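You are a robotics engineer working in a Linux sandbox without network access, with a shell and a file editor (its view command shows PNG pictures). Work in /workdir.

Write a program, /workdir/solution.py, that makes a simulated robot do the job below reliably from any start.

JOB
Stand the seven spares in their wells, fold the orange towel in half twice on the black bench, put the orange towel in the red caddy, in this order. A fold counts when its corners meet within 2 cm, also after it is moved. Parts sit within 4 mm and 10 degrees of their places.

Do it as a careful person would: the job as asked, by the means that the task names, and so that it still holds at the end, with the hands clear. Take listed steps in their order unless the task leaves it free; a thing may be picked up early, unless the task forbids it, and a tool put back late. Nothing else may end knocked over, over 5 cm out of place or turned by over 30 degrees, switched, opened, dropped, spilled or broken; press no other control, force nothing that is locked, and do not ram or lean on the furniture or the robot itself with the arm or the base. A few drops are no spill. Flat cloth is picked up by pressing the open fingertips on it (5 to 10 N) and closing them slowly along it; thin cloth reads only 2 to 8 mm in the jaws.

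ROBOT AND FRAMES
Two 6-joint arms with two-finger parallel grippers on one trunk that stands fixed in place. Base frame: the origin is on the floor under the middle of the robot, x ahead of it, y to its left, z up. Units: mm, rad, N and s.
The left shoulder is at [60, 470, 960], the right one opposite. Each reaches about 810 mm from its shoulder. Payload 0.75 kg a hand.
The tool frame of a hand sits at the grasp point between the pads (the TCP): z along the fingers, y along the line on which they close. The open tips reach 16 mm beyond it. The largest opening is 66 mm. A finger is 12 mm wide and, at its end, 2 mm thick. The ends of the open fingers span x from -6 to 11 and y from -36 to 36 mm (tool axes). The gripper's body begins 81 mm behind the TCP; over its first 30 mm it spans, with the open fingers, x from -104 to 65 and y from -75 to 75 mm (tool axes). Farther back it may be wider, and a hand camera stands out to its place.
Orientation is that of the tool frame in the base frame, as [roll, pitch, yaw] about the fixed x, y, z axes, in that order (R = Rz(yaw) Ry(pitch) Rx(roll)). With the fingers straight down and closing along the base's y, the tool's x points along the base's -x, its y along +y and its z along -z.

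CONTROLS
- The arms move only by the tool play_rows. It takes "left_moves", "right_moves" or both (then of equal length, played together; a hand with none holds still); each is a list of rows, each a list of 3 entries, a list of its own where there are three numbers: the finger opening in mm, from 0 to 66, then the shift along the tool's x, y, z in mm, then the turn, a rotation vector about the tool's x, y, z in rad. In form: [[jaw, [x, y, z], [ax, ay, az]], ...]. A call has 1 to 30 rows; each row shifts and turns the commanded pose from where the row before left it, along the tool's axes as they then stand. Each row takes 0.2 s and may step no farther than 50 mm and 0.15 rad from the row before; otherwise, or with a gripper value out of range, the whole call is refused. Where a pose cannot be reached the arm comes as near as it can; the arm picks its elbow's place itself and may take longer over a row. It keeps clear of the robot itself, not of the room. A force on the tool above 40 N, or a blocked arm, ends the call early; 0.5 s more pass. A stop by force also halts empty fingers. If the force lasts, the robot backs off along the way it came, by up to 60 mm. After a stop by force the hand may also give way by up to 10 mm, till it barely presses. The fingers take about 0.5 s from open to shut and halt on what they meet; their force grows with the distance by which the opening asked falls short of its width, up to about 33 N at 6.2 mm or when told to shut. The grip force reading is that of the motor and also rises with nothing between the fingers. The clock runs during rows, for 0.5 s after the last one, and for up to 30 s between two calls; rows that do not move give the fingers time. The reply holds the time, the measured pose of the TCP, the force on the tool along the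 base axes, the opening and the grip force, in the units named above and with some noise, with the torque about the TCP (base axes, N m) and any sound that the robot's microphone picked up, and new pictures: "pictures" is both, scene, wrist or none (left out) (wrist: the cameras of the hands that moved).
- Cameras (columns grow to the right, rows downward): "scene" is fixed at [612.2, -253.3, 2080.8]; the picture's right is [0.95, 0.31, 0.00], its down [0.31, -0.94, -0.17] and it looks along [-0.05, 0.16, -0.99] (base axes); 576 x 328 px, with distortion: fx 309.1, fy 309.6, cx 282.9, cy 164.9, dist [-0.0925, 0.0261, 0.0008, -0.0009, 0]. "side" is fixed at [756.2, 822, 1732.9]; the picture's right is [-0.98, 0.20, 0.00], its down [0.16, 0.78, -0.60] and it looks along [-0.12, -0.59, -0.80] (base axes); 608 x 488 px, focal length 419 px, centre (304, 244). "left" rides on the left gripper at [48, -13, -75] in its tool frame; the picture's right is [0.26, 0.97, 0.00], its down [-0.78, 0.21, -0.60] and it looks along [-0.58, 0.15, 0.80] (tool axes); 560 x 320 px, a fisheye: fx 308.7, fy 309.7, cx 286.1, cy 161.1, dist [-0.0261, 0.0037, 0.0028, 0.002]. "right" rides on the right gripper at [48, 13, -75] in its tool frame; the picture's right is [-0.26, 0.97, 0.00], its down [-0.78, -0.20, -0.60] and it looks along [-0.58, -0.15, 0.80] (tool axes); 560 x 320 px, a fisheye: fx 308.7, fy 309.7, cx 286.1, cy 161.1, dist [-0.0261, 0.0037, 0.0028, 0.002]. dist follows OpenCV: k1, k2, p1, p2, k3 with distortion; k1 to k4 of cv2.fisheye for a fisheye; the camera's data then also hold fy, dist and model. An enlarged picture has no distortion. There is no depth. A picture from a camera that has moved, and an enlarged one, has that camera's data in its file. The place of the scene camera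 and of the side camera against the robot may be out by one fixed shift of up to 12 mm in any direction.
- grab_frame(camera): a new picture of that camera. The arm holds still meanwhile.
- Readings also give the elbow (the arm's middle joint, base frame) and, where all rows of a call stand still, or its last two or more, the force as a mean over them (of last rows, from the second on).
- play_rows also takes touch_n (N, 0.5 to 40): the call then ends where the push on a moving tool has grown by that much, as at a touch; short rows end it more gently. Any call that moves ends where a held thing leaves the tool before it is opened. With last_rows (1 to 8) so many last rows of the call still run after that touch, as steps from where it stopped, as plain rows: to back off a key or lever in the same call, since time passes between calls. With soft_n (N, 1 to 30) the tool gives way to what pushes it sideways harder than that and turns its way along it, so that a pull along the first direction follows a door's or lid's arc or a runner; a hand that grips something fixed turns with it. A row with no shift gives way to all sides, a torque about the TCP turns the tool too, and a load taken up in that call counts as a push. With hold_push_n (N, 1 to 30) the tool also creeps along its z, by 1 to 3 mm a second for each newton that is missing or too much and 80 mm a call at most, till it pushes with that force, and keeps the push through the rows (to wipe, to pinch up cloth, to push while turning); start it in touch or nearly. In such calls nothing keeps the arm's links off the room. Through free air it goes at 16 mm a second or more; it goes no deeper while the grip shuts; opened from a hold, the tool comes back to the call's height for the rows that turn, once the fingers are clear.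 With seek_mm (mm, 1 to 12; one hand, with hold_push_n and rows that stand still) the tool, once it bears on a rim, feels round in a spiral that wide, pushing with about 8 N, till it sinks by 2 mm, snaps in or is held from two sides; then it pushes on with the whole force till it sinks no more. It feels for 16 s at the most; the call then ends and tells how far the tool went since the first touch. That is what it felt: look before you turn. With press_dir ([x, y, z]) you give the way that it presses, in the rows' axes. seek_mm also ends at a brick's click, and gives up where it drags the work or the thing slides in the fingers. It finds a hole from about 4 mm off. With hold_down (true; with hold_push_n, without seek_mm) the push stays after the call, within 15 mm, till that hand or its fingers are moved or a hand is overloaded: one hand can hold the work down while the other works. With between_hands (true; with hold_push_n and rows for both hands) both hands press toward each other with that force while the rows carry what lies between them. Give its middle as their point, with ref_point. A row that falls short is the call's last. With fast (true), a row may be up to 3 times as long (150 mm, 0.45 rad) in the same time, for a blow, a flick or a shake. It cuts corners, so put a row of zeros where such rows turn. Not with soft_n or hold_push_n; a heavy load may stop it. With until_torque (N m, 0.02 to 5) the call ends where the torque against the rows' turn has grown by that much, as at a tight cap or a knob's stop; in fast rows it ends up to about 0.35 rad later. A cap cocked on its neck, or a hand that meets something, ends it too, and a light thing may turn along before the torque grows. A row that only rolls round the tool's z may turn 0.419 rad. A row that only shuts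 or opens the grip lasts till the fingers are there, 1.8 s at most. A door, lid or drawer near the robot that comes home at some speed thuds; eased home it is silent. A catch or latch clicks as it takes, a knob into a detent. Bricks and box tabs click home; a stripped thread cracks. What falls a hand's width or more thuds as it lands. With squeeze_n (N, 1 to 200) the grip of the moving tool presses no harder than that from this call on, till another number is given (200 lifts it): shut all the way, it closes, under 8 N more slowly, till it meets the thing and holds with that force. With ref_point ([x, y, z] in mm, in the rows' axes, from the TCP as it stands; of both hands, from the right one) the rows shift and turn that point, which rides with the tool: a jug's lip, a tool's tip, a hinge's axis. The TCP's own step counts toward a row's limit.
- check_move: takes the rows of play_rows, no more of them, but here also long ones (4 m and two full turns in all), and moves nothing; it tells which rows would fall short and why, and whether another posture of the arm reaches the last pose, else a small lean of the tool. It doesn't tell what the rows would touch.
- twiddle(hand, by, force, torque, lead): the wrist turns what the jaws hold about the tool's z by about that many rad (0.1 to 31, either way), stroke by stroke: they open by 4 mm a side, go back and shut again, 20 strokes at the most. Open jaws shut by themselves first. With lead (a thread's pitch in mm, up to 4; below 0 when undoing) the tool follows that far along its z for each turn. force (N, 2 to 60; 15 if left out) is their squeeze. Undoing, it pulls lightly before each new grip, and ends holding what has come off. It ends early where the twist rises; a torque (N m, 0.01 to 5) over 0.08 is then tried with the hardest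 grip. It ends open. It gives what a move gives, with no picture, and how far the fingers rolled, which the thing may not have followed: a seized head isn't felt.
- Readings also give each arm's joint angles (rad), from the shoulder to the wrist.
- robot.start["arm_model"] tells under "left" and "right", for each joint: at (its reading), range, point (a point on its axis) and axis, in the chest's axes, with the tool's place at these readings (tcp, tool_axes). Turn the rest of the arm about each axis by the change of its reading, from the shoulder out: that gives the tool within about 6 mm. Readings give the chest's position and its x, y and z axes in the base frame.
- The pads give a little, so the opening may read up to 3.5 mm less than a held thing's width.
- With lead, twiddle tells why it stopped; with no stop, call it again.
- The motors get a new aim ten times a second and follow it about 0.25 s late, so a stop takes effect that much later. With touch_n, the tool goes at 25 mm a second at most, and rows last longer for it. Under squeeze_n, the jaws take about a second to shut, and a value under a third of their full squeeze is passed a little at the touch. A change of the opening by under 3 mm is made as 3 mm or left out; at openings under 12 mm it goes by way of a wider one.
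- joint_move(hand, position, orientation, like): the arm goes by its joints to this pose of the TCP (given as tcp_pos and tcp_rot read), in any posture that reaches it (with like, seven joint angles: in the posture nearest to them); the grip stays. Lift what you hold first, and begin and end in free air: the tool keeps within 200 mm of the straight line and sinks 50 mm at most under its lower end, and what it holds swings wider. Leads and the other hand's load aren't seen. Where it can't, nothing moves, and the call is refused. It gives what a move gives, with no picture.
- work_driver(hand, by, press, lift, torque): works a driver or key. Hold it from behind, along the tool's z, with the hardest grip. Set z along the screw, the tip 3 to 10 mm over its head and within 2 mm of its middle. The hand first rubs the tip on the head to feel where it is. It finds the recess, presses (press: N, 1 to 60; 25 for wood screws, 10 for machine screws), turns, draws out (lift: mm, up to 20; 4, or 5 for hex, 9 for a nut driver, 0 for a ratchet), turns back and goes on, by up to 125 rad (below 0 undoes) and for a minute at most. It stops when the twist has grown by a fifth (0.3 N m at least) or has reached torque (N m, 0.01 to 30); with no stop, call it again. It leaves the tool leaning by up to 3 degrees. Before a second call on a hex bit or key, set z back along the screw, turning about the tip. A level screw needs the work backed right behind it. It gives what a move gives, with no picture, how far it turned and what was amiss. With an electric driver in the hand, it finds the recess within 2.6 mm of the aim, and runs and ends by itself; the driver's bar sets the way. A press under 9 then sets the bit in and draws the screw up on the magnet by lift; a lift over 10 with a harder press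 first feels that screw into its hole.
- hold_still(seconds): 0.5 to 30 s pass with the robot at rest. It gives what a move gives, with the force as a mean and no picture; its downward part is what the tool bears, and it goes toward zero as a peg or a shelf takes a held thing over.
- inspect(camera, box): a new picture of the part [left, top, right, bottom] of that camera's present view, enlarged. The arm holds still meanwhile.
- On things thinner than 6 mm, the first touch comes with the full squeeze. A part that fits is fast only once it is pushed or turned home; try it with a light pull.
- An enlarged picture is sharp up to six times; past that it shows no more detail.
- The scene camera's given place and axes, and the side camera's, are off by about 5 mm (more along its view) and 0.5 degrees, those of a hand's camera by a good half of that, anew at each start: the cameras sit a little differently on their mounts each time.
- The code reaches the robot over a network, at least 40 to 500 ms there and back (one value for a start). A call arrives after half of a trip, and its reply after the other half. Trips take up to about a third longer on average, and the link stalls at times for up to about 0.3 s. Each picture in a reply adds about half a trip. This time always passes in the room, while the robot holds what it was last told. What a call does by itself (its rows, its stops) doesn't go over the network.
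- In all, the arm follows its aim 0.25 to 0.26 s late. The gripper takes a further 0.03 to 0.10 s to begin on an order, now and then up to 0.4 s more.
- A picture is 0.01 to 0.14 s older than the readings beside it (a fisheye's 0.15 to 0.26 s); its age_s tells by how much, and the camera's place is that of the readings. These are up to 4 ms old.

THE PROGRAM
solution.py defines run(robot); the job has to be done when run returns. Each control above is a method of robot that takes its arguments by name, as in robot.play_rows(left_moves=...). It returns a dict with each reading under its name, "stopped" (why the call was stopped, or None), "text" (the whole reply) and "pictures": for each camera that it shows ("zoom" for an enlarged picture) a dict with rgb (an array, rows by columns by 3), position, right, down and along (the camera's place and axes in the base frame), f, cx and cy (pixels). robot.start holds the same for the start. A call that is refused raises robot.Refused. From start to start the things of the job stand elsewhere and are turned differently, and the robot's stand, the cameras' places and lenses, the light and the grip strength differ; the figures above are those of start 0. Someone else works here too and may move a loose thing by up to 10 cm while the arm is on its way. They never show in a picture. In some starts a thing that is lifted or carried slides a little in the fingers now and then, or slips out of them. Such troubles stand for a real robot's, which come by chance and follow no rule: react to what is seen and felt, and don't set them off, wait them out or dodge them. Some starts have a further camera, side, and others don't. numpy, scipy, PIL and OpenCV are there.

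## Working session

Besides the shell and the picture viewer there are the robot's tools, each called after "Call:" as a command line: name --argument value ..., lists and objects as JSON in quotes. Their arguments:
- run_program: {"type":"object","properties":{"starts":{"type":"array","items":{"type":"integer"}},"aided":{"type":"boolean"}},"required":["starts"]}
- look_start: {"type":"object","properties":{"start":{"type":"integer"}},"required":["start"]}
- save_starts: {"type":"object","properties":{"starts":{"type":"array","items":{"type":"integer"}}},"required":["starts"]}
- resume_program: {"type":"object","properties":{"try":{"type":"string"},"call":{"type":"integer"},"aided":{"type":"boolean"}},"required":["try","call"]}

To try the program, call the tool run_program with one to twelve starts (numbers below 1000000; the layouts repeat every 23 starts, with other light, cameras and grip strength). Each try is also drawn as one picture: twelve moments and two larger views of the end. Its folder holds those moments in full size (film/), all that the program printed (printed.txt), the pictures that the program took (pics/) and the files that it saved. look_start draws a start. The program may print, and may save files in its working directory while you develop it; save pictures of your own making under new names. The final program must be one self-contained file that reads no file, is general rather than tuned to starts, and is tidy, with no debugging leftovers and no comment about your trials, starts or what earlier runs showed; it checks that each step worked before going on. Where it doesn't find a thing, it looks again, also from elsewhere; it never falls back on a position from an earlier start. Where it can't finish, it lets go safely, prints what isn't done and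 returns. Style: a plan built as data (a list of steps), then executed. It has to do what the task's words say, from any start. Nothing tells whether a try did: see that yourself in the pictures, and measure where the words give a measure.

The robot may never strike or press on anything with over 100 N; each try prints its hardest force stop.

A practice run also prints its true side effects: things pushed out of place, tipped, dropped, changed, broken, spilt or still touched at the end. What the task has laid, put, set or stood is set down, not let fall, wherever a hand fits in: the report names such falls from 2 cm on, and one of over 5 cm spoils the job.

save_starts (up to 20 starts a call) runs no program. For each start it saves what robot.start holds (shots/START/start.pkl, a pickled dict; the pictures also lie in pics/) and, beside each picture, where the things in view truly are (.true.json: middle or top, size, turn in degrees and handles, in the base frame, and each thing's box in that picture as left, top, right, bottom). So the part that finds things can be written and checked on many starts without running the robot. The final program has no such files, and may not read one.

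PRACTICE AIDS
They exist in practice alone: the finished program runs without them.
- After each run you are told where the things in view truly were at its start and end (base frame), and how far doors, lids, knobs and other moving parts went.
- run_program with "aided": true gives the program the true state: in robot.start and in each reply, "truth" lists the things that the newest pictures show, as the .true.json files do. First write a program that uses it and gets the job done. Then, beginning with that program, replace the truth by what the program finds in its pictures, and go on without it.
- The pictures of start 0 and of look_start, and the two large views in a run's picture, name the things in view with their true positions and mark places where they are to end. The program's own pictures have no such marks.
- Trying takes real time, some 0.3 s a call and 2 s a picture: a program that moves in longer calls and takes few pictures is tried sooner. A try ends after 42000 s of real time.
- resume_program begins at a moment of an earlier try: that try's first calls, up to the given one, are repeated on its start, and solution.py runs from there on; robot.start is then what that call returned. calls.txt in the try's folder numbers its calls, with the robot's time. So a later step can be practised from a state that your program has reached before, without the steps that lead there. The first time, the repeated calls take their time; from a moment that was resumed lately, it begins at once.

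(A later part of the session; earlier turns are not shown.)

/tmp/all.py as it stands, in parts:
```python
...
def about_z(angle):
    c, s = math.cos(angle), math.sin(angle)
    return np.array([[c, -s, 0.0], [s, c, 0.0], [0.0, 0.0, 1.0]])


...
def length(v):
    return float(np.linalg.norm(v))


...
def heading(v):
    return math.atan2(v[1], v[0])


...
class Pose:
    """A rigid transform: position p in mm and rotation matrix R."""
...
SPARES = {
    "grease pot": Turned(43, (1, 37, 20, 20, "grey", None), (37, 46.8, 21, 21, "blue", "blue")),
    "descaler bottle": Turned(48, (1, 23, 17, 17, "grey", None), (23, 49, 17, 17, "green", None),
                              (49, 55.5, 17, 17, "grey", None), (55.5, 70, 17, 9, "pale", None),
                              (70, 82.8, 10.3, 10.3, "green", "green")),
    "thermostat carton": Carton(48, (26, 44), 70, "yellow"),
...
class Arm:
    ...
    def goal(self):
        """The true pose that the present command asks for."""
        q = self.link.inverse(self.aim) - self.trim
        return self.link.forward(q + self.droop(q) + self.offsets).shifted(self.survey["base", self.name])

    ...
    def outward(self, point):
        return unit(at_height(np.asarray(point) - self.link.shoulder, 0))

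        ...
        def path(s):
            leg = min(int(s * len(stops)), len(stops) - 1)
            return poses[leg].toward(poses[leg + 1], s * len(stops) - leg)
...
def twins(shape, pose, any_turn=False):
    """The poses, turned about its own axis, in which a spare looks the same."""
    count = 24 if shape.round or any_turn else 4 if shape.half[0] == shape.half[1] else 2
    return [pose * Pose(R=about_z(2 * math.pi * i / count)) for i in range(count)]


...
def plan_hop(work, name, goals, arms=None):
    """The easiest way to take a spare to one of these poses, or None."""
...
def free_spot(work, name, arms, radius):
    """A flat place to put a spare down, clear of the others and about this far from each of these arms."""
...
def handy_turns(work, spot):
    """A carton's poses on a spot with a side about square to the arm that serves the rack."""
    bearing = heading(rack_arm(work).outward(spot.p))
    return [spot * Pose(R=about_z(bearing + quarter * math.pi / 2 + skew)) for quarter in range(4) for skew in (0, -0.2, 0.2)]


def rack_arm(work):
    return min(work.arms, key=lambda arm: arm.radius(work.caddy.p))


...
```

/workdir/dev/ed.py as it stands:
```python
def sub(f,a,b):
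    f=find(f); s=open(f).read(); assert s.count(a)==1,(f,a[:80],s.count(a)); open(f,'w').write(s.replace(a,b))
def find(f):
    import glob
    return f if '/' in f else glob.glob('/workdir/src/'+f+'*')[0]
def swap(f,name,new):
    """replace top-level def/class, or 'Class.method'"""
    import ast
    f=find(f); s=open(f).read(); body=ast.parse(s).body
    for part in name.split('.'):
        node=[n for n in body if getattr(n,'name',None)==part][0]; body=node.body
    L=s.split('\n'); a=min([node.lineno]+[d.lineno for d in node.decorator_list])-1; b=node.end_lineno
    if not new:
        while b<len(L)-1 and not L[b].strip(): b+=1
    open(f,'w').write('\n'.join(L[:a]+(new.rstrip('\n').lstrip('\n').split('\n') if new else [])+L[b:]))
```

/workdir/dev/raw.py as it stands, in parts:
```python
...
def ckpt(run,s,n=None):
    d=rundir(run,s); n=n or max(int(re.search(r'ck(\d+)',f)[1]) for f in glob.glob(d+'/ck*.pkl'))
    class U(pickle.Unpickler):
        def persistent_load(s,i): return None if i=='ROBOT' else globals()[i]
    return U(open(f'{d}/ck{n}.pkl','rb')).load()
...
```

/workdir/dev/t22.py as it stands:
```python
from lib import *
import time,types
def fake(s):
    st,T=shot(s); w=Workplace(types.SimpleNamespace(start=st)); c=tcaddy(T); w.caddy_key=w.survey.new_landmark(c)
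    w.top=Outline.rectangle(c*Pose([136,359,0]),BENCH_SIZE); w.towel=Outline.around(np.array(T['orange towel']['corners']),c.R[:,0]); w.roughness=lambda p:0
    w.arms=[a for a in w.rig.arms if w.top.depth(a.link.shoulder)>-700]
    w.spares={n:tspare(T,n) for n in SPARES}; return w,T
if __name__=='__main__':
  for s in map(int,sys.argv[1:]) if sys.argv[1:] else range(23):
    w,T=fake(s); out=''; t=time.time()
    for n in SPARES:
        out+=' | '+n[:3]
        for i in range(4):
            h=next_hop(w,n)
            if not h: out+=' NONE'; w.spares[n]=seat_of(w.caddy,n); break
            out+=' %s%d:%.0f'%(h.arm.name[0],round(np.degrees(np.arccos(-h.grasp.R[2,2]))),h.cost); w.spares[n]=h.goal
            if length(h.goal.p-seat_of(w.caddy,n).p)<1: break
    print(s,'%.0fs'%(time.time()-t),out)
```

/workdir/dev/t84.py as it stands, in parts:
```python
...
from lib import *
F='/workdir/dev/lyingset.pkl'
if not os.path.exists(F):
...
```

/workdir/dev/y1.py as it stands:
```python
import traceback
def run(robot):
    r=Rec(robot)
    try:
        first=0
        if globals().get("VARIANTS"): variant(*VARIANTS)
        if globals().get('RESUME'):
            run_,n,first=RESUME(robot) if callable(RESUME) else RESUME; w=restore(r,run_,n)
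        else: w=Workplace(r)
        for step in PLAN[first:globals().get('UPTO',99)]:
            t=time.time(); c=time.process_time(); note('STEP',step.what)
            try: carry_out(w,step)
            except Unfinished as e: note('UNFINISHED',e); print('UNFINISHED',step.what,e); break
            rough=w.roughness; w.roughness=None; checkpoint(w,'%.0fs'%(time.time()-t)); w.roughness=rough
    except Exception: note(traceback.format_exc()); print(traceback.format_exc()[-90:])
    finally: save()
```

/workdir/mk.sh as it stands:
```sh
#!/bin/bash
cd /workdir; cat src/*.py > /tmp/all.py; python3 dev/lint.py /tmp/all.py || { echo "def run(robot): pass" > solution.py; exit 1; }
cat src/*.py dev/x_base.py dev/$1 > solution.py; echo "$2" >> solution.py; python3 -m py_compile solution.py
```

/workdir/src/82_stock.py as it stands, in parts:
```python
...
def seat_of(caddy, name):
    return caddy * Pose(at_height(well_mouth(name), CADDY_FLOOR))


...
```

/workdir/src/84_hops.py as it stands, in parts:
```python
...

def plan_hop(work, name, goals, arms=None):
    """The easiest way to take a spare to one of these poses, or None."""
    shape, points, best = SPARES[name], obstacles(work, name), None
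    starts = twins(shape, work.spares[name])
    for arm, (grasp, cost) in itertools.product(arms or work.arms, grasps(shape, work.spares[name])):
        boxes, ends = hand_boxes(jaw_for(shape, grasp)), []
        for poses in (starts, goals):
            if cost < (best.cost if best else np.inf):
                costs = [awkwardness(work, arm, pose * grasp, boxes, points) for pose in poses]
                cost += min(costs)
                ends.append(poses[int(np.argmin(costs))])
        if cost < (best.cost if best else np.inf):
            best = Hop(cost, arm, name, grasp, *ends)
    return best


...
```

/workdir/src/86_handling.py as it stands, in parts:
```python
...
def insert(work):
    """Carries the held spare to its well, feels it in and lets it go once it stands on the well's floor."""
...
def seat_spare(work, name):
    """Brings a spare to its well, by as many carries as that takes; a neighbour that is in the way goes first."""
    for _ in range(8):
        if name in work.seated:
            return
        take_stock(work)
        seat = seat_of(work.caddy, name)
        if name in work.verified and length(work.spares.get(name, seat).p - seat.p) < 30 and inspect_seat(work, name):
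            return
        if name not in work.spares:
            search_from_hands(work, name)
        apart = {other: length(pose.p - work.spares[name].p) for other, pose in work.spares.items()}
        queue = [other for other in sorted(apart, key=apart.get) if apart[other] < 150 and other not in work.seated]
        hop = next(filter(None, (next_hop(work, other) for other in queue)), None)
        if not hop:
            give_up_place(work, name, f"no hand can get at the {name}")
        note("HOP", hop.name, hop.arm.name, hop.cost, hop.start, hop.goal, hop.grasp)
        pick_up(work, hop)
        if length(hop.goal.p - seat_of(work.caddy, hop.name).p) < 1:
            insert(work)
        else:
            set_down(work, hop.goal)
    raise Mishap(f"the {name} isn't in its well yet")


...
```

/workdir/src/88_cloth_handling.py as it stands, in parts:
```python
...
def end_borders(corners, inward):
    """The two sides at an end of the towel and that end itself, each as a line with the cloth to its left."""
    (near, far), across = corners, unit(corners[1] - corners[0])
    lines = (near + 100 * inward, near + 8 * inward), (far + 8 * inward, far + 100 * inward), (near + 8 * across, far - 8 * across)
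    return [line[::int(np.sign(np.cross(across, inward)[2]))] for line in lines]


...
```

```bash
cd /workdir && cat > /tmp/e.py <<'EOF'
import sys; sys.path.insert(0,'/workdir/dev')
from ed import *
swap('84','next_hop','''
def hop_aside(work, name, arm, takers, radius, any_turn=False):
    """The easiest way for an arm to stand a spare on a free spot about this far from the arms that are to take it on."""
    shape, spot = SPARES[name], free_spot(work, name, takers, radius)
    return plan_hop(work, name, twins(shape, spot, True) if shape.round or any_turn else handy_turns(work, spot), [arm])


def hop_to_turn(work, name, arm):
    """The easiest way for an arm to lay a fallen spare down anew, close to itself."""
    shape, spot = SPARES[name], free_spot(work, name, [arm], 430)
    angles = heading(arm.outward(spot.p)) + np.arange(6) * math.pi / 3
    lying = [spot * Pose(R=about_z(angle)) * rest for angle in angles for rest in shape.stances["lying"]]
    return plan_hop(work, name, sum((twins(shape, goal) for goal in lying), []), [arm])


def next_hop(work, name, bearable):
    """The next carry on a spare's way to its well: into it, toward the arm that serves the rack, or to a handier stance."""
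    upright, rack = work.spares[name].R[2, 2] > 0.8, rack_arm(work)
    direct = plan_hop(work, name, twins(SPARES[name], seat_of(work.caddy, name)), work.arms) if upright else None
    if direct and direct.cost < bearable:
        return direct
    relays = [hop_aside(work, name, arm, {arm, rack}, 470 if arm is rack else 560) for arm in work.arms]
    hop = min(filter(None, relays), key=lambda hop: hop.cost + 3 * (hop.arm is not rack), default=direct)
    for arm in work.arms:
        hop = hop or hop_aside(work, name, arm, [arm], 450, any_turn=True)
    for arm in work.arms:
        hop = hop or (None if upright else hop_to_turn(work, name, arm))
    return hop
''')
sub('84','def plan_hop(work, name, goals, arms=None):','def plan_hop(work, name, goals, arms):')
sub('84','itertools.product(arms or work.arms, grasps','itertools.product(arms, grasps')
sub('84','''    """The easiest way to take a spare to one of these poses, or None."""''','''    """The easiest way for one of these arms to take a spare to one of these poses, or None."""''')
sub('86','''    for _ in range(8):
        if name in work.seated:''','''    for carries in range(8):
        if name in work.seated:''')
sub('86','(next_hop(work, other) for other in queue)','(next_hop(work, other, 6 + 3 * carries) for other in queue)')
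sub('88','''    lines = (near + 100 * inward, near + 8 * inward), (far + 8 * inward, far + 100 * inward), (near + 8 * across, far - 8 * across)
''','''    lines = [(near + 100 * inward, near + 8 * inward), (far + 8 * inward, far + 100 * inward),
             (near + 8 * across, far - 8 * across)]
''')
sub('/workdir/dev/t22.py','h=next_hop(w,n)','h=next_hop(w,n,6+3*i)')
EOF
python3 /tmp/e.py; grep -n "plan_hop(" src/*.py | cut -c1-120; ls shots | tr '\n' ' ' | cut -c1-900; cd dev && (timeout 550 python3 t22.py 0 1 2 3 4 5 6 7 8 9 10 11 > /tmp/a.txt 2>&1 & timeout 550 python3 t22.py 12 13 14 15 16 17 18 19 20 21 22 > /tmp/b.txt 2>&1; wait; cat /tmp/a.txt /tmp/b.txt)
```

```text
src/84_hops.py:68:def plan_hop(work, name, goals, arms):
src/84_hops.py:103:    return plan_hop(work, name, twins(shape, spot, True) if shape.round or any_turn else handy_turns(
src/84_hops.py:111:    return plan_hop(work, name, sum((twins(shape, goal) for goal in lying), []), [arm])
src/84_hops.py:117:    direct = plan_hop(work, name, twins(SPARES[name], seat_of(work.caddy, name)), work.arms) if uprig
0 1 10 100 1000 1001 1002 1003 1004 1005 1006 1007 1008 1009 101 1010 1011 1012 1013 1014 1015 1016 1017 1018 1019 102 1020 1021 1022 1023 1024 1025 1026 1027 1028 1029 103 1030 1031 1032 1033 1034 1035 1036 1037 1038 1039 104 1040 1041 1042 1043 1044 1045 1046 1047 1048 1049 105 1050 1051 1052 1053 1054 1055 1056 1057 1058 1059 106 1060 1061 1062 1063 1064 1065 1066 1067 1068 1069 107 1070 1071 1072 1073 1074 1075 1076 1077 1078 1079 108 1080 1081 1082 1083 1084 1085 1086 1087 1088 1089 109 1090 1091 1092 1093 1094 1095 1096 1097 1098 1099 11 110 1102 111 112 1125 113 114 1148 115 116 117 1171 118 119 12 13 136 14 15 159 16 17 18 182 19 2 20 21 22 23 24 25 26 27 28 29 3 30 31 32 33 34 35 36 37 38 39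 4 44 5 6 67 7 8 9 90 
0 5s  | gre l10:1 r20:3 | des l40:3 r10:1 | the l10:1 r10:5 | dra l10:1 r10:3 | ano l10:1 r10:1 | sea l10:1 r10:2 | lam l10:1 r10:3
1 5s  | gre l0:1 r30:3 | des l0:1 r10:1 | the l0:1 r0:1 | dra l0:1 r0:2 | ano l0:1 r0:1 | sea l0:1 r0:1 | lam l0:1 r0:2
2 5s  | gre l0:1 r0:2 | des l0:1 r0:1 | the l0:1 r0:1 | dra l0:1 r0:2 | ano l0:1 r0:1 | sea l0:1 r0:1 | lam l0:2 r0:2
3 5s  | gre l0:1 r0:2 | des l0:1 r0:1 | the l30:5 r0:1 | dra l20:2 r0:2 | ano l0:1 r0:1 | sea l0:1 r0:1 | lam l0:1 r0:2
4 5s  | gre l0:1 r10:2 | des l0:1 r0:1 | the l0:1 r0:2 | dra l0:1 r0:2 | ano l0:1 r0:1 | sea l20:2 r0:1 | lam l0:1 r0:2
5 6s  | gre l0:1 r0:2 | des l0:1 r0:1 | the l0:1 r0:2 | dra l0:1 r0:2 | ano l0:1 r0:1 | sea l0:1 r0:1 | lam l40:7 r0:2
6 5s  | gre l0:1 r0:2 | des l0:1 r0:1 | the l50:7 r0:2 | dra l0:1 r0:2 | ano l0:1 r0:1 | sea l0:1 r0:1 | lam l0:1 r0:2
7 6s  | gre l0:1 r0:2 | des l0:1 r0:1 | the l0:1 r0:2 | dra l0:1 r0:2 | ano l0:1 r0:1 | sea l0:1 r0:1 | lam l0:1 r0:2
8 5s  | gre l10:1 r30:3 | des l10:1 r10:1 | the l10:1 r10:2 | dra l10:1 r10:3 | ano l10:1 r10:1 | sea l10:1 r10:2 | lam l10:1 r10:3
9 6s  | gre l10:1 r10:2 | des l10:1 r10:1 | the l10:1 r10:2 | dra l10:1 r10:3 | ano l10:1 r10:1 | sea l10:1 r10:2 | lam l10:1 r10:3
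10 6s  | gre l0:1 r30:3 | des l0:1 r10:2 | the l0:1 r0:2 | dra l0:1 r0:2 | ano l0:1 r0:1 | sea l0:1 r0:1 | lam l0:1 r0:2
11 5s  | gre l10:1 r20:3 | des l10:1 r10:2 | the l20:2 r10:2 | dra l10:1 r10:3 | ano l10:1 r10:1 | sea l10:1 r10:2 | lam l10:1 r10:3
12 5s  | gre l20:2 r0:2 | des l0:1 r0:1 | the l0:1 r0:2 | dra l0:1 r0:2 | ano l0:1 r0:1 | sea l0:1 r0:1 | lam l0:1 r0:2
13 5s  | gre l10:1 r20:3 | des l10:1 r10:1 | the l10:1 r20:4 | dra l10:1 r10:3 | ano l10:1 r10:1 | sea l10:1 r10:2 | lam l10:2 r10:3
14 5s  | gre l0:1 r30:3 | des l0:1 r10:1 | the l0:1 r0:1 | dra l0:1 r0:2 | ano l0:1 r0:1 | sea l10:1 r0:1 | lam l0:1 r0:2
15 5s  | gre l10:1 r20:3 | des l10:1 r10:1 | the l10:1 r10:2 | dra l10:1 r10:3 | ano l10:1 r10:1 | sea l10:1 r10:2 | lam l10:1 r10:3
16 6s  | gre l10:1 r0:2 | des l10:1 r10:1 | the l10:1 r10:2 | dra l10:1 r10:3 | ano l10:1 r10:1 | sea l10:1 r10:2 | lam l10:1 r0:3
17 5s  | gre l0:1 r10:2 | des l10:1 r0:1 | the l0:1 r0:1 | dra l0:1 r0:2 | ano l0:1 r0:1 | sea l0:1 r0:1 | lam l0:1 r0:2
18 5s  | gre l0:1 r0:2 | des l0:1 r0:1 | the l0:1 r0:1 | dra l0:1 r0:2 | ano l0:1 r0:1 | sea l0:1 r0:1 | lam l0:1 r0:2
19 5s  | gre l10:1 r0:2 | des l0:1 r0:1 | the l0:1 r0:2 | dra l0:1 r0:2 | ano l0:1 r0:1 | sea l40:4 r0:1 | lam l0:1 r0:2
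20 5s  | gre l0:1 r0:2 | des l0:1 r0:1 | the l30:2 r0:2 | dra l0:1 r0:2 | ano l0:1 r0:1 | sea l0:1 r0:1 | lam l10:1 r0:2
21 2s  | gre r50:9 r10:2 | des NONE | the r30:4 r0:1 | dra r0:2 | ano r0:1 | sea NONE | lam r0:2
22 5s  | gre l20:2 r20:3 | des l20:2 r10:1 | the l0:1 r10:2 | dra l0:1 r0:2 | ano l0:1 r10:1 | sea l0:1 r10:2 | lam l0:1 r0:3
```

```bash
cd /workdir/dev && cat raw.py | head -30; ls ../runs/077_start200/ | head -30
```

```text
from lib import *
def ckpt(run,s,n=None):
    d=rundir(run,s); n=n or max(int(re.search(r'ck(\d+)',f)[1]) for f in glob.glob(d+'/ck*.pkl'))
    class U(pickle.Unpickler):
        def persistent_load(s,i): return None if i=='ROBOT' else globals()[i]
    return U(open(f'{d}/ck{n}.pkl','rb')).load()
def rawview(w,run,s,n):
    f=glob.glob(rundir(run,s)+'/pics/%03d_*.png'%n)[0]; p=json.load(open(f[:-3]+'json')); p=p.get('camera',p) if isinstance(p.get('camera'),dict) else p; p['rgb']=cv2.imread(f)[...,::-1].copy()
    arm={'left':w.rig.arms[0],'right':w.rig.arms[1]}.get(f.split('_')[-1][:-4]); 
    if arm: arm.width=66
    return w.rig.with_pose(View(p),arm)
def tag(**k): pass
calls.txt
ck108.pkl
ck169.pkl
ck282.pkl
ck3.pkl
ck344.pkl
ck35.pkl
ck407.pkl
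ck6.pkl
film
film.png
log.pkl
notes.txt
pics
printed.txt
solution.py
```

```bash
cd /workdir/dev && cat > t90.py <<'EOF'
from raw import *
import time
for yaw in (-52,38,-20,10):
  for xy in ((467.8,0.1),(402,33)):
    w=ckpt(77,200,169); w.roughness=lambda p:0
    n='thermostat carton'; w.spares[n]=Pose([*xy,741.7],about_z(np.radians(yaw))); out=''
    for i in range(4):
        h=next_hop(w,n,6+3*i)
        if not h: out+=' NONE'; break
        out+=' %s%d:%.1f->%s'%(h.arm.name[0],round(np.degrees(np.arccos(-h.grasp.R[2,2]))),h.cost,h.goal.p[:2].round()); w.spares[n]=h.goal
        if length(h.goal.p-seat_of(w.caddy,n).p)<1: break
    print(yaw,xy,out)
EOF
python3 t90.py
```

```text
-52 (467.8, 0.1)  r20:1.5->[ 422. -170.] r0:1.9->[ 493. -323.]
-52 (402, 33)  r30:5.6->[ 493. -323.]
38 (467.8, 0.1)  r20:2.1->[ 493. -323.]
38 (402, 33)  r10:2.1->[ 493. -323.]
-20 (467.8, 0.1)  r20:1.5->[ 422. -170.] r0:1.9->[ 493. -323.]
-20 (402, 33)  r10:1.4->[ 422. -170.] r0:1.9->[ 493. -323.]
10 (467.8, 0.1)  r20:2.5->[ 493. -323.]
10 (402, 33)  r20:2.3->[ 493. -323.]
```

```bash
cd /workdir && ./mk.sh y1.py "TRIES=8" && du -sh runs && df -h /workdir | tail -1 && cat dev/sm.py
```

```text
13G	runs
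/dev/vda        252G   16G   66G  19% /
from lib import *
# summary of a batch
run=int(sys.argv[1])
for s in starts(run):
    d=rundir(run,s)
    if not os.path.exists(d+'/notes.txt'): print(s,'NO NOTES'); continue
    N=open(d+'/notes.txt').read().split('\n'); out=[]; last=None; g=[]
    for l in N:
        if ' TRUE ' in l: v=list(map(int,l.split('gaps (')[1][:-1].split())); last=max(v[:2]) if max(v)>300 else max(v)
        if ' STEP ' in l: step=l
        if 'CHECKPOINT' in l and 'towel' in step and 'find' not in step: g.append('%s@%s'%(last,l.split()[2]))
        if 'MISHAP' in l or 'UNFINI' in l or 'Error' in l: out.append(re.sub(r'MISHAP |stand the | in its well|the ','',l)[:90])
    print(s,'L%d'%(s%23),' '.join(g),'|','; '.join(out[:int(sys.argv[2]) if sys.argv[2:] else 6]),len(out))
```

Call:
run_program --starts '[201,213,214,215,216,217,218,219,220,221,222,223]' --aided true

```text
start 201: the program ran to its end; ended at 943 s after 616 calls; force stops 0; side effects: none; picture: runs/078_start201/film.png
truly, at the start (base frame, mm): grease pot middle [552.0, 302.0, 762.0], turned -140.0 degrees; small descaler bottle middle [655.0, 334.0, 780.0], turned 134.0 degrees; yellow thermostat carton middle [291.0, 328.0, 773.0], turned 167.0 degrees; drain valve middle [283.0, 494.0, 766.0], turned -38.0 degrees; anode rod middle [439.0, 411.0, 786.0], turned -90.0 degrees; sealant stick middle [350.0, 363.0, 774.0], turned -79.0 degrees; blue lamp carton middle [420.0, 305.0, 765.0], turned 10.0 degrees; orange towel middle [441.0, 38.0, 743.0], its own corners [[326.0, -169.0, 741.0], [578.0, -152.0, 743.0], [550.0, 245.0, 741.0], [307.0, 229.0, 741.0]], 97% lying open; black bench top [592.0, 19.0, 738.0], turned -89.0 degrees; red caddy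 top [463.0, -379.0, 742.0], turned -89.0 degrees; red caddy middle [462.0, -343.0, 753.0], turned -89.0 degrees
truly, at the end (base frame, mm): grease pot middle [600.0, -230.0, 766.0], turned 130.0 degrees; small descaler bottle middle [545.0, -231.0, 784.0], turned 61.0 degrees; yellow thermostat carton middle [498.0, -231.0, 777.0], turned 91.0 degrees; drain valve middle [453.0, -231.0, 770.0], turned 149.0 degrees; anode rod middle [408.0, -232.0, 790.0], turned 152.0 degrees; sealant stick middle [364.0, -233.0, 778.0], turned -153.0 degrees; blue lamp carton middle [320.0, -233.0, 769.0], turned -88.0 degrees; orange towel middle [464.0, -375.0, 753.0], its own corners [[359.0, -323.0, 750.0], [360.0, -327.0, 745.0], [372.0, -329.0, 764.0], [359.0, -330.0, 759.0]], 26% lying open; black bench top [592.0, 19.0, 738.0], turned -89.0 degrees; red caddy top [463.0, -379.0, 742.0], turned -89.0 degrees

start 213: the program ran to its end; ended at 926 s after 616 calls; force stops 0; side effects: none; picture: runs/078_start213/film.png
truly, at the start (base frame, mm): grease pot middle [499.0, 285.0, 766.0], turned 77.0 degrees; small descaler bottle middle [423.0, 320.0, 784.0], turned -180.0 degrees; yellow thermostat carton middle [712.0, 207.0, 777.0], turned -84.0 degrees; drain valve middle [442.0, 455.0, 770.0], turned -147.0 degrees; anode rod middle [312.0, 341.0, 790.0], turned -107.0 degrees; sealant stick middle [575.0, 544.0, 778.0], turned 19.0 degrees; blue lamp carton middle [388.0, 443.0, 769.0], turned 57.0 degrees; orange towel middle [418.0, 7.0, 747.0], its own corners [[288.0, -191.0, 745.0], [541.0, -193.0, 747.0], [543.0, 205.0, 745.0], [299.0, 208.0, 745.0]], 97% lying open; black bench top [586.0, -19.0, 742.0], turned -94.0 degrees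; red caddy top [425.0, -405.0, 746.0], turned -94.0 degrees; red caddy middle [428.0, -369.0, 757.0], turned -94.0 degrees
truly, at the end (base frame, mm): grease pot middle [574.0, -268.0, 770.0], turned -6.0 degrees; small descaler bottle middle [521.0, -264.0, 788.0], turned 111.0 degrees; yellow thermostat carton middle [472.0, -260.0, 781.0], turned -94.0 degrees; drain valve middle [427.0, -257.0, 774.0], turned 88.0 degrees; anode rod middle [382.0, -254.0, 794.0], turned -169.0 degrees; sealant stick middle [339.0, -251.0, 782.0], turned -79.0 degrees; blue lamp carton middle [293.0, -248.0, 773.0], turned -4.0 degrees; orange towel middle [423.0, -403.0, 757.0], its own corners [[326.0, -346.0, 755.0], [329.0, -349.0, 749.0], [332.0, -344.0, 766.0], [320.0, -345.0, 761.0]], 27% lying open; black bench top [586.0, -19.0, 742.0], turned -94.0 degrees; red caddy top [425.0, -405.0, 746.0], turned -94.0 degrees; red caddy middle [428.0, -369.0, 757.0], turned -94.0 degrees

start 214: the program ran to its end; ended at 980 s after 622 calls; force stops 0; side effects: none; picture: runs/078_start214/film.png
truly, at the start (base frame, mm): grease pot middle [394.0, 276.0, 761.0], turned 18.0 degrees; small descaler bottle middle [441.0, 398.0, 779.0], turned 7.0 degrees; yellow thermostat carton middle [599.0, 276.0, 772.0], turned -148.0 degrees; drain valve middle [595.0, 352.0, 765.0], turned -19.0 degrees; anode rod middle [381.0, 449.0, 785.0], turned -53.0 degrees; sealant stick middle [328.0, 491.0, 773.0], turned 149.0 degrees; blue lamp carton middle [569.0, 402.0, 764.0], turned 153.0 degrees; orange towel middle [449.0, 17.0, 741.0], its own corners [[331.0, -188.0, 740.0], [583.0, -176.0, 742.0], [562.0, 222.0, 740.0], [318.0, 210.0, 740.0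]], 97% lying open; black bench top [574.0, -6.0, 737.0], turned -92.0 degrees; red caddy top [428.0, -398.0, 741.0], turned -92.0 degrees; red caddy middle [429.0, -362.0, 752.0], turned -92.0 degrees
truly, at the end (base frame, mm): grease pot middle [572.0, -254.0, 765.0], turned -57.0 degrees; small descaler bottle middle [517.0, -252.0, 783.0], turned -73.0 degrees; yellow thermostat carton middle [470.0, -251.0, 776.0], turned 87.0 degrees; drain valve middle [424.0, -249.0, 769.0], turned -91.0 degrees; anode rod middle [379.0, -247.0, 789.0], turned -127.0 degrees; sealant stick middle [336.0, -246.0, 777.0], turned 74.0 degrees; blue lamp carton middle [291.0, -245.0, 768.0], turned 88.0 degrees; orange towel middle [428.0, -387.0, 752.0], its own corners [[324.0, -344.0, 749.0], [329.0, -340.0, 744.0], [330.0, -340.0, 761.0], [319.0, -343.0, 756.0]], 27% lying open; black bench top [574.0, -6.0, 737.0], turned -92.0 degrees; red caddy top [427.0, -396.0, 741.0], turned -92.0 degrees

start 215: the program ran to its end; ended at 979 s after 616 calls; force stops 0; side effects: none; picture: runs/078_start215/film.png
truly, at the start (base frame, mm): grease pot middle [456.0, 415.0, 764.0], turned 16.0 degrees; small descaler bottle middle [613.0, 549.0, 782.0], turned -63.0 degrees; yellow thermostat carton middle [549.0, 533.0, 775.0], turned -169.0 degrees; drain valve middle [350.0, 371.0, 768.0], turned -157.0 degrees; anode rod middle [294.0, 417.0, 789.0], turned -49.0 degrees; sealant stick middle [642.0, 442.0, 776.0], turned -66.0 degrees; blue lamp carton middle [357.0, 454.0, 768.0], turned -64.0 degrees; orange towel middle [477.0, 72.0, 745.0], its own corners [[362.0, -135.0, 743.0], [614.0, -118.0, 745.0], [587.0, 279.0, 743.0], [343.0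, 263.0, 743.0]], 97% lying open; black bench top [620.0, 61.0, 740.0], turned -84.0 degrees; red caddy top [527.0, -347.0, 744.0], turned -84.0 degrees
truly, at the end (base frame, mm): grease pot middle [651.0, -186.0, 768.0], turned -49.0 degrees; small descaler bottle middle [597.0, -192.0, 786.0], turned -131.0 degrees; yellow thermostat carton middle [549.0, -197.0, 779.0], turned 96.0 degrees; drain valve middle [504.0, -202.0, 772.0], turned 36.0 degrees; anode rod middle [458.0, -205.0, 793.0], turned -62.0 degrees; sealant stick middle [415.0, -211.0, 780.0], turned -134.0 degrees; blue lamp carton middle [371.0, -215.0, 772.0], turned -173.0 degrees; orange towel middle [527.0, -341.0, 756.0], its own corners [[421.0, -308.0, 752.0], [424.0, -305.0, 747.0], [426.0, -304.0, 764.0], [414.0, -306.0, 759.0]], 27% lying open; black bench top [620.0, 61.0, 740.0], turned -84.0 degrees; red caddy top [527.0, -347.0, 744.0], turned -84.0 degrees

start 216: the program ran to its end; ended at 924 s after 612 calls; force stops 0; side effects: none; picture: runs/078_start216/film.png
truly, at the start (base frame, mm): grease pot middle [574.0, 405.0, 760.0], turned 140.0 degrees; small descaler bottle middle [339.0, 331.0, 778.0], turned -164.0 degrees; yellow thermostat carton middle [498.0, 363.0, 771.0], turned 14.0 degrees; drain valve middle [471.0, 285.0, 764.0], turned 32.0 degrees; anode rod middle [372.0, 420.0, 784.0], turned -96.0 degrees; sealant stick middle [398.0, 491.0, 772.0], turned -119.0 degrees; blue lamp carton middle [565.0, 492.0, 763.0], turned 84.0 degrees; orange towel middle [492.0, 20.0, 740.0], its own corners [[380.0, -188.0, 739.0], [631.0, -168.0, 741.0], [598.0, 229.0, 739.0], [355.0, 209.0, 739.0]], 98% lying open; black bench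 top [613.0, -6.0, 736.0], turned -88.0 degrees; red caddy top [491.0, -406.0, 740.0], turned -88.0 degrees; red caddy middle [490.0, -370.0, 751.0], turned -88.0 degrees
truly, at the end (base frame, mm): grease pot middle [626.0, -254.0, 764.0], turned 66.0 degrees; small descaler bottle middle [572.0, -255.0, 782.0], turned 154.0 degrees; yellow thermostat carton middle [525.0, -257.0, 775.0], turned -88.0 degrees; drain valve middle [477.0, -258.0, 768.0], turned 17.0 degrees; anode rod middle [433.0, -260.0, 788.0], turned 176.0 degrees; sealant stick middle [391.0, -263.0, 776.0], turned 169.0 degrees; blue lamp carton middle [345.0, -262.0, 767.0], turned 3.0 degrees; orange towel middle [488.0, -402.0, 751.0], its own corners [[387.0, -356.0, 749.0], [386.0, -357.0, 743.0], [391.0, -358.0, 761.0], [384.0, -357.0, 755.0]], 26% lying open; black bench top [613.0, -6.0, 736.0], turned -88.0 degrees; red caddy top [491.0, -406.0, 740.0], turned -88.0 degrees

start 217: the program ran to its end; ended at 1073 s after 702 calls; force stops 0; side effects: none; picture: runs/078_start217/film.png
truly, at the start (base frame, mm): grease pot middle [331.0, 346.0, 762.0], turned 78.0 degrees; small descaler bottle middle [394.0, 554.0, 780.0], turned -109.0 degrees; yellow thermostat carton middle [540.0, 447.0, 773.0], turned -114.0 degrees; drain valve middle [315.0, 418.0, 766.0], turned -159.0 degrees; anode rod middle [503.0, 359.0, 787.0], turned -93.0 degrees; sealant stick middle [426.0, 327.0, 774.0], turned 92.0 degrees; blue lamp carton middle [445.0, 471.0, 766.0], turned 170.0 degrees; orange towel middle [454.0, 78.0, 743.0], its own corners [[359.0, -140.0, 741.0], [609.0, -99.0, 743.0], [543.0, 294.0, 741.0], [302.0, 255.0, 741.0]], 97% lying open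; black bench top [628.0, 54.0, 738.0], turned -84.0 degrees; red caddy top [535.0, -354.0, 742.0], turned -84.0 degrees; red caddy middle [531.0, -318.0, 753.0], turned -84.0 degrees
truly, at the end (base frame, mm): grease pot middle [659.0, -193.0, 766.0], turned 80.0 degrees; small descaler bottle middle [605.0, -199.0, 784.0], turned 153.0 degrees; yellow thermostat carton middle [558.0, -204.0, 777.0], turned -83.0 degrees; drain valve middle [512.0, -208.0, 770.0], turned 157.0 degrees; anode rod middle [466.0, -213.0, 791.0], turned -148.0 degrees; sealant stick middle [424.0, -218.0, 778.0], turned 23.0 degrees; blue lamp carton middle [380.0, -223.0, 770.0], turned 97.0 degrees; orange towel middle [534.0, -347.0, 754.0], its own corners [[424.0, -321.0, 751.0], [426.0, -317.0, 745.0], [430.0, -322.0, 763.0], [422.0, -324.0, 757.0]], 26% lying open; black bench top [628.0, 54.0, 738.0], turned -84.0 degrees; red caddy top [535.0, -354.0, 742.0], turned -84.0 degrees
While trying to stand the grease pot in its well: the grease pot isn't where it was seen

start 218: the program ran to its end; ended at 1036 s after 609 calls; force stops 0; side effects: none; picture: runs/078_start218/film.png
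truly, at the start (base frame, mm): grease pot middle [567.0, 523.0, 768.0], turned 147.0 degrees; small descaler bottle middle [474.0, 415.0, 786.0], turned -117.0 degrees; yellow thermostat carton middle [655.0, 282.0, 779.0], turned -20.0 degrees; drain valve middle [536.0, 438.0, 772.0], turned -95.0 degrees; anode rod middle [433.0, 334.0, 793.0], turned -82.0 degrees; sealant stick middle [549.0, 342.0, 780.0], turned 52.0 degrees; blue lamp carton middle [484.0, 287.0, 772.0], turned 25.0 degrees; orange towel middle [526.0, 26.0, 749.0], its own corners [[421.0, -187.0, 747.0], [672.0, -158.0, 749.0], [625.0, 237.0, 747.0], [383.0, 210.0, 747.0]], 97% lying open; black bench top [651.0, 5.0, 744.0], turned -88.0 degrees; red caddy top [527.0, -395.0, 748.0], turned -88.0 degrees; red caddy middle [526.0, -359.0, 759.0], turned -88.0 degrees
truly, at the end (base frame, mm): grease pot middle [663.0, -243.0, 772.0], turned 74.0 degrees; small descaler bottle middle [609.0, -246.0, 790.0], turned 169.0 degrees; yellow thermostat carton middle [562.0, -246.0, 783.0], turned -88.0 degrees; drain valve middle [515.0, -247.0, 776.0], turned 179.0 degrees; anode rod middle [470.0, -250.0, 797.0], turned -157.0 degrees; sealant stick middle [426.0, -249.0, 784.0], turned -22.0 degrees; blue lamp carton middle [381.0, -251.0, 776.0], turned 1.0 degrees; orange towel middle [526.0, -389.0, 760.0], its own corners [[426.0, -339.0, 757.0], [438.0, -328.0, 751.0], [433.0, -336.0, 769.0], [421.0, -337.0, 764.0]], 27% lying open; black bench top [651.0, 5.0, 744.0], turned -88.0 degrees; red caddy top [527.0, -395.0, 748.0], turned -88.0 degrees

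start 219: the program ran to its end; ended at 1183 s after 841 calls; force stops 0; side effects: none; picture: runs/078_start219/film.png
truly, at the start (base frame, mm): grease pot middle [745.0, 412.0, 759.0], turned -14.0 degrees; small descaler bottle middle [354.0, 252.0, 777.0], turned -155.0 degrees; yellow thermostat carton middle [593.0, 444.0, 770.0], turned -68.0 degrees; drain valve middle [391.0, 356.0, 763.0], turned 165.0 degrees; anode rod middle [550.0, 243.0, 784.0], turned -63.0 degrees; sealant stick middle [503.0, 277.0, 771.0], turned -33.0 degrees; blue lamp carton middle [493.0, 363.0, 763.0], turned -78.0 degrees; orange towel middle [445.0, -8.0, 740.0], its own corners [[308.0, -202.0, 738.0], [560.0, -212.0, 740.0], [576.0, 185.0, 738.0], [332.0, 196.0, 738.0]], 97% lying open; black bench top [618.0, -73.0, 735.0], turned -96.0 degrees; red caddy top [441.0, -452.0, 739.0], turned -96.0 degrees
truly, at the end (base frame, mm): grease pot middle [595.0, -320.0, 763.0], turned -91.0 degrees; small descaler bottle middle [541.0, -315.0, 781.0], turned 152.0 degrees; yellow thermostat carton middle [495.0, -311.0, 774.0], turned 84.0 degrees; drain valve middle [448.0, -304.0, 767.0], turned 84.0 degrees; anode rod middle [404.0, -299.0, 788.0], turned -99.0 degrees; sealant stick middle [361.0, -296.0, 775.0], turned -101.0 degrees; blue lamp carton middle [317.0, -289.0, 767.0], turned 174.0 degrees; orange towel middle [440.0, -451.0, 751.0], its own corners [[345.0, -394.0, 748.0], [345.0, -394.0, 742.0], [350.0, -396.0, 762.0], [339.0, -393.0, 755.0]], 27% lying open; black bench top [618.0, -73.0, 735.0], turned -96.0 degrees; red caddy top [441.0, -452.0, 739.0], turned -96.0 degrees
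While trying to stand the thermostat carton in its well: the thermostat carton didn't go into its well

start 220: the program ran to its end; ended at 1078 s after 621 calls; force stops 0; side effects: none; picture: runs/078_start220/film.png
truly, at the start (base frame, mm): grease pot middle [488.0, 455.0, 756.0], turned 32.0 degrees; small descaler bottle middle [412.0, 583.0, 774.0], turned 100.0 degrees; yellow thermostat carton middle [469.0, 321.0, 767.0], turned -99.0 degrees; drain valve middle [610.0, 460.0, 760.0], turned -4.0 degrees; anode rod middle [392.0, 468.0, 780.0], turned -104.0 degrees; sealant stick middle [548.0, 486.0, 768.0], turned -2.0 degrees; blue lamp carton middle [270.0, 334.0, 759.0], turned 144.0 degrees; orange towel middle [499.0, 82.0, 736.0], its own corners [[385.0, -126.0, 735.0], [637.0, -108.0, 737.0], [608.0, 289.0, 735.0], [364.0, 272.0, 735.0]], 96% lying open; black bench top [616.0, 57.0, 732.0], turned -85.0 degrees; red caddy top [515.0, -349.0, 736.0], turned -85.0 degrees; red caddy middle [512.0, -313.0, 747.0], turned -85.0 degrees
truly, at the end (base frame, mm): grease pot middle [641.0, -191.0, 760.0], turned -38.0 degrees; small descaler bottle middle [589.0, -195.0, 778.0], turned -1.0 degrees; yellow thermostat carton middle [542.0, -198.0, 771.0], turned 95.0 degrees; drain valve middle [493.0, -204.0, 764.0], turned -90.0 degrees; anode rod middle [450.0, -207.0, 784.0], turned 171.0 degrees; sealant stick middle [407.0, -210.0, 772.0], turned -87.0 degrees; blue lamp carton middle [363.0, -213.0, 763.0], turned -175.0 degrees; orange towel middle [512.0, -351.0, 748.0], its own corners [[409.0, -312.0, 744.0], [409.0, -312.0, 739.0], [413.0, -309.0, 756.0], [404.0, -308.0, 751.0]], 27% lying open;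 black bench top [616.0, 57.0, 732.0], turned -85.0 degrees; red caddy top [515.0, -349.0, 736.0], turned -85.0 degrees

start 221: the program ran to its end; ended at 1015 s after 616 calls; force stops 0; side effects: none; picture: runs/078_start221/film.png
truly, at the start (base frame, mm): grease pot middle [398.0, 328.0, 764.0], turned 32.0 degrees; small descaler bottle middle [536.0, 499.0, 782.0], turned 172.0 degrees; yellow thermostat carton middle [472.0, 599.0, 775.0], turned 177.0 degrees; drain valve middle [461.0, 368.0, 768.0], turned 48.0 degrees; anode rod middle [294.0, 340.0, 788.0], turned -89.0 degrees; sealant stick middle [619.0, 225.0, 776.0], turned 8.0 degrees; blue lamp carton middle [447.0, 537.0, 767.0], turned 163.0 degrees; orange towel middle [422.0, 102.0, 744.0], its own corners [[328.0, -115.0, 743.0], [577.0, -74.0, 745.0], [511.0, 318.0, 743.0], [270.0, 279.0, 743.0]], 96% lying open; black bench top [619.0, 60.0, 740.0], turned -83.0 degrees; red caddy top [530.0, -349.0, 744.0], turned -83.0 degrees; red caddy middle [526.0, -313.0, 755.0], turned -83.0 degrees
truly, at the end (base frame, mm): grease pot middle [652.0, -187.0, 768.0], turned -39.0 degrees; small descaler bottle middle [598.0, -192.0, 786.0], turned 88.0 degrees; yellow thermostat carton middle [550.0, -199.0, 779.0], turned 96.0 degrees; drain valve middle [505.0, -202.0, 772.0], turned -51.0 degrees; anode rod middle [461.0, -208.0, 792.0], turned -143.0 degrees; sealant stick middle [418.0, -214.0, 780.0], turned -46.0 degrees; blue lamp carton middle [374.0, -219.0, 771.0], turned 97.0 degrees; orange towel middle [528.0, -343.0, 755.0], its own corners [[423.0, -304.0, 752.0], [422.0, -306.0, 747.0], [429.0, -310.0, 764.0], [414.0, -317.0, 761.0]], 26%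 lying open; black bench top [619.0, 60.0, 740.0], turned -83.0 degrees; red caddy top [530.0, -349.0, 744.0], turned -83.0 degrees

start 222: the program ran to its end; ended at 993 s after 670 calls; force stops 0; side effects: none; picture: runs/078_start222/film.png
truly, at the start (base frame, mm): grease pot middle [548.0, 589.0, 773.0], turned -31.0 degrees; small descaler bottle middle [595.0, 360.0, 791.0], turned -78.0 degrees; yellow thermostat carton middle [412.0, 525.0, 784.0], turned 11.0 degrees; drain valve middle [259.0, 412.0, 777.0], turned 122.0 degrees; anode rod middle [277.0, 484.0, 798.0], turned -101.0 degrees; sealant stick middle [393.0, 338.0, 785.0], turned 38.0 degrees; blue lamp carton middle [329.0, 410.0, 777.0], turned 105.0 degrees; orange towel middle [441.0, 66.0, 754.0], its own corners [[328.0, -143.0, 752.0], [580.0, -123.0, 754.0], [548.0, 273.0, 752.0], [304.0, 255.0, 752.0]], 95% lying open; black bench top [549.0, 47.0, 749.0], turned -86.0 degrees; red caddy top [439.0, -356.0, 753.0], turned -86.0 degrees; red caddy middle [436.0, -320.0, 764.0], turned -86.0 degrees
truly, at the end (base frame, mm): grease pot middle [569.0, -200.0, 777.0], turned 105.0 degrees; small descaler bottle middle [516.0, -204.0, 795.0], turned -150.0 degrees; yellow thermostat carton middle [468.0, -208.0, 788.0], turned -86.0 degrees; drain valve middle [421.0, -211.0, 781.0], turned 61.0 degrees; anode rod middle [376.0, -213.0, 802.0], turned 172.0 degrees; sealant stick middle [334.0, -215.0, 789.0], turned -34.0 degrees; blue lamp carton middle [288.0, -219.0, 781.0], turned 4.0 degrees; orange towel middle [437.0, -352.0, 765.0], its own corners [[336.0, -305.0, 762.0], [336.0, -306.0, 756.0], [339.0, -312.0, 774.0], [325.0, -314.0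, 769.0]], 27% lying open; black bench top [549.0, 47.0, 749.0], turned -86.0 degrees; red caddy top [439.0, -356.0, 753.0], turned -86.0 degrees; red caddy middle [437.0, -320.0, 764.0], turned -86.0 degrees
While trying to stand the grease pot in its well: the right hand lost its hold

start 223: the program ran to its end; ended at 1014 s after 646 calls; force stops 0; side effects: none; picture: runs/078_start223/film.png
truly, at the start (base frame, mm): grease pot middle [526.0, 411.0, 762.0], turned 21.0 degrees; small descaler bottle middle [477.0, 337.0, 780.0], turned 155.0 degrees; yellow thermostat carton middle [586.0, 277.0, 773.0], turned 13.0 degrees; drain valve middle [336.0, 286.0, 766.0], turned -19.0 degrees; anode rod middle [386.0, 355.0, 787.0], turned -59.0 degrees; sealant stick middle [493.0, 263.0, 774.0], turned -97.0 degrees; blue lamp carton middle [386.0, 251.0, 766.0], turned -53.0 degrees; orange towel middle [482.0, -49.0, 743.0], its own corners [[363.0, -254.0, 741.0], [616.0, -242.0, 744.0], [596.0, 156.0, 741.0], [352.0, 145.0, 741.0]], 97% lying open; black bench top [612.0, -85.0, 738.0], turned -94.0 degrees; red caddy top [450.0, -471.0, 742.0], turned -94.0 degrees
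truly, at the end (base frame, mm): grease pot middle [598.0, -332.0, 766.0], turned -27.0 degrees; small descaler bottle middle [545.0, -330.0, 784.0], turned 157.0 degrees; yellow thermostat carton middle [497.0, -327.0, 777.0], turned 87.0 degrees; drain valve middle [452.0, -323.0, 770.0], turned -107.0 degrees; anode rod middle [407.0, -320.0, 791.0], turned -60.0 degrees; sealant stick middle [364.0, -317.0, 778.0], turned -146.0 degrees; blue lamp carton middle [320.0, -314.0, 770.0], turned -93.0 degrees; orange towel middle [445.0, -468.0, 754.0], its own corners [[349.0, -407.0, 751.0], [350.0, -409.0, 745.0], [355.0, -410.0, 763.0], [348.0, -407.0, 758.0]], 27% lying open; black bench top [612.0, -85.0, 738.0], turned -94.0 degrees; red caddy top [450.0, -471.0, 742.0], turned -94.0 degrees
While trying to stand the grease pot in its well: the left hand lost its hold
While trying to stand the drain valve in its well: the left hand lost its hold
```

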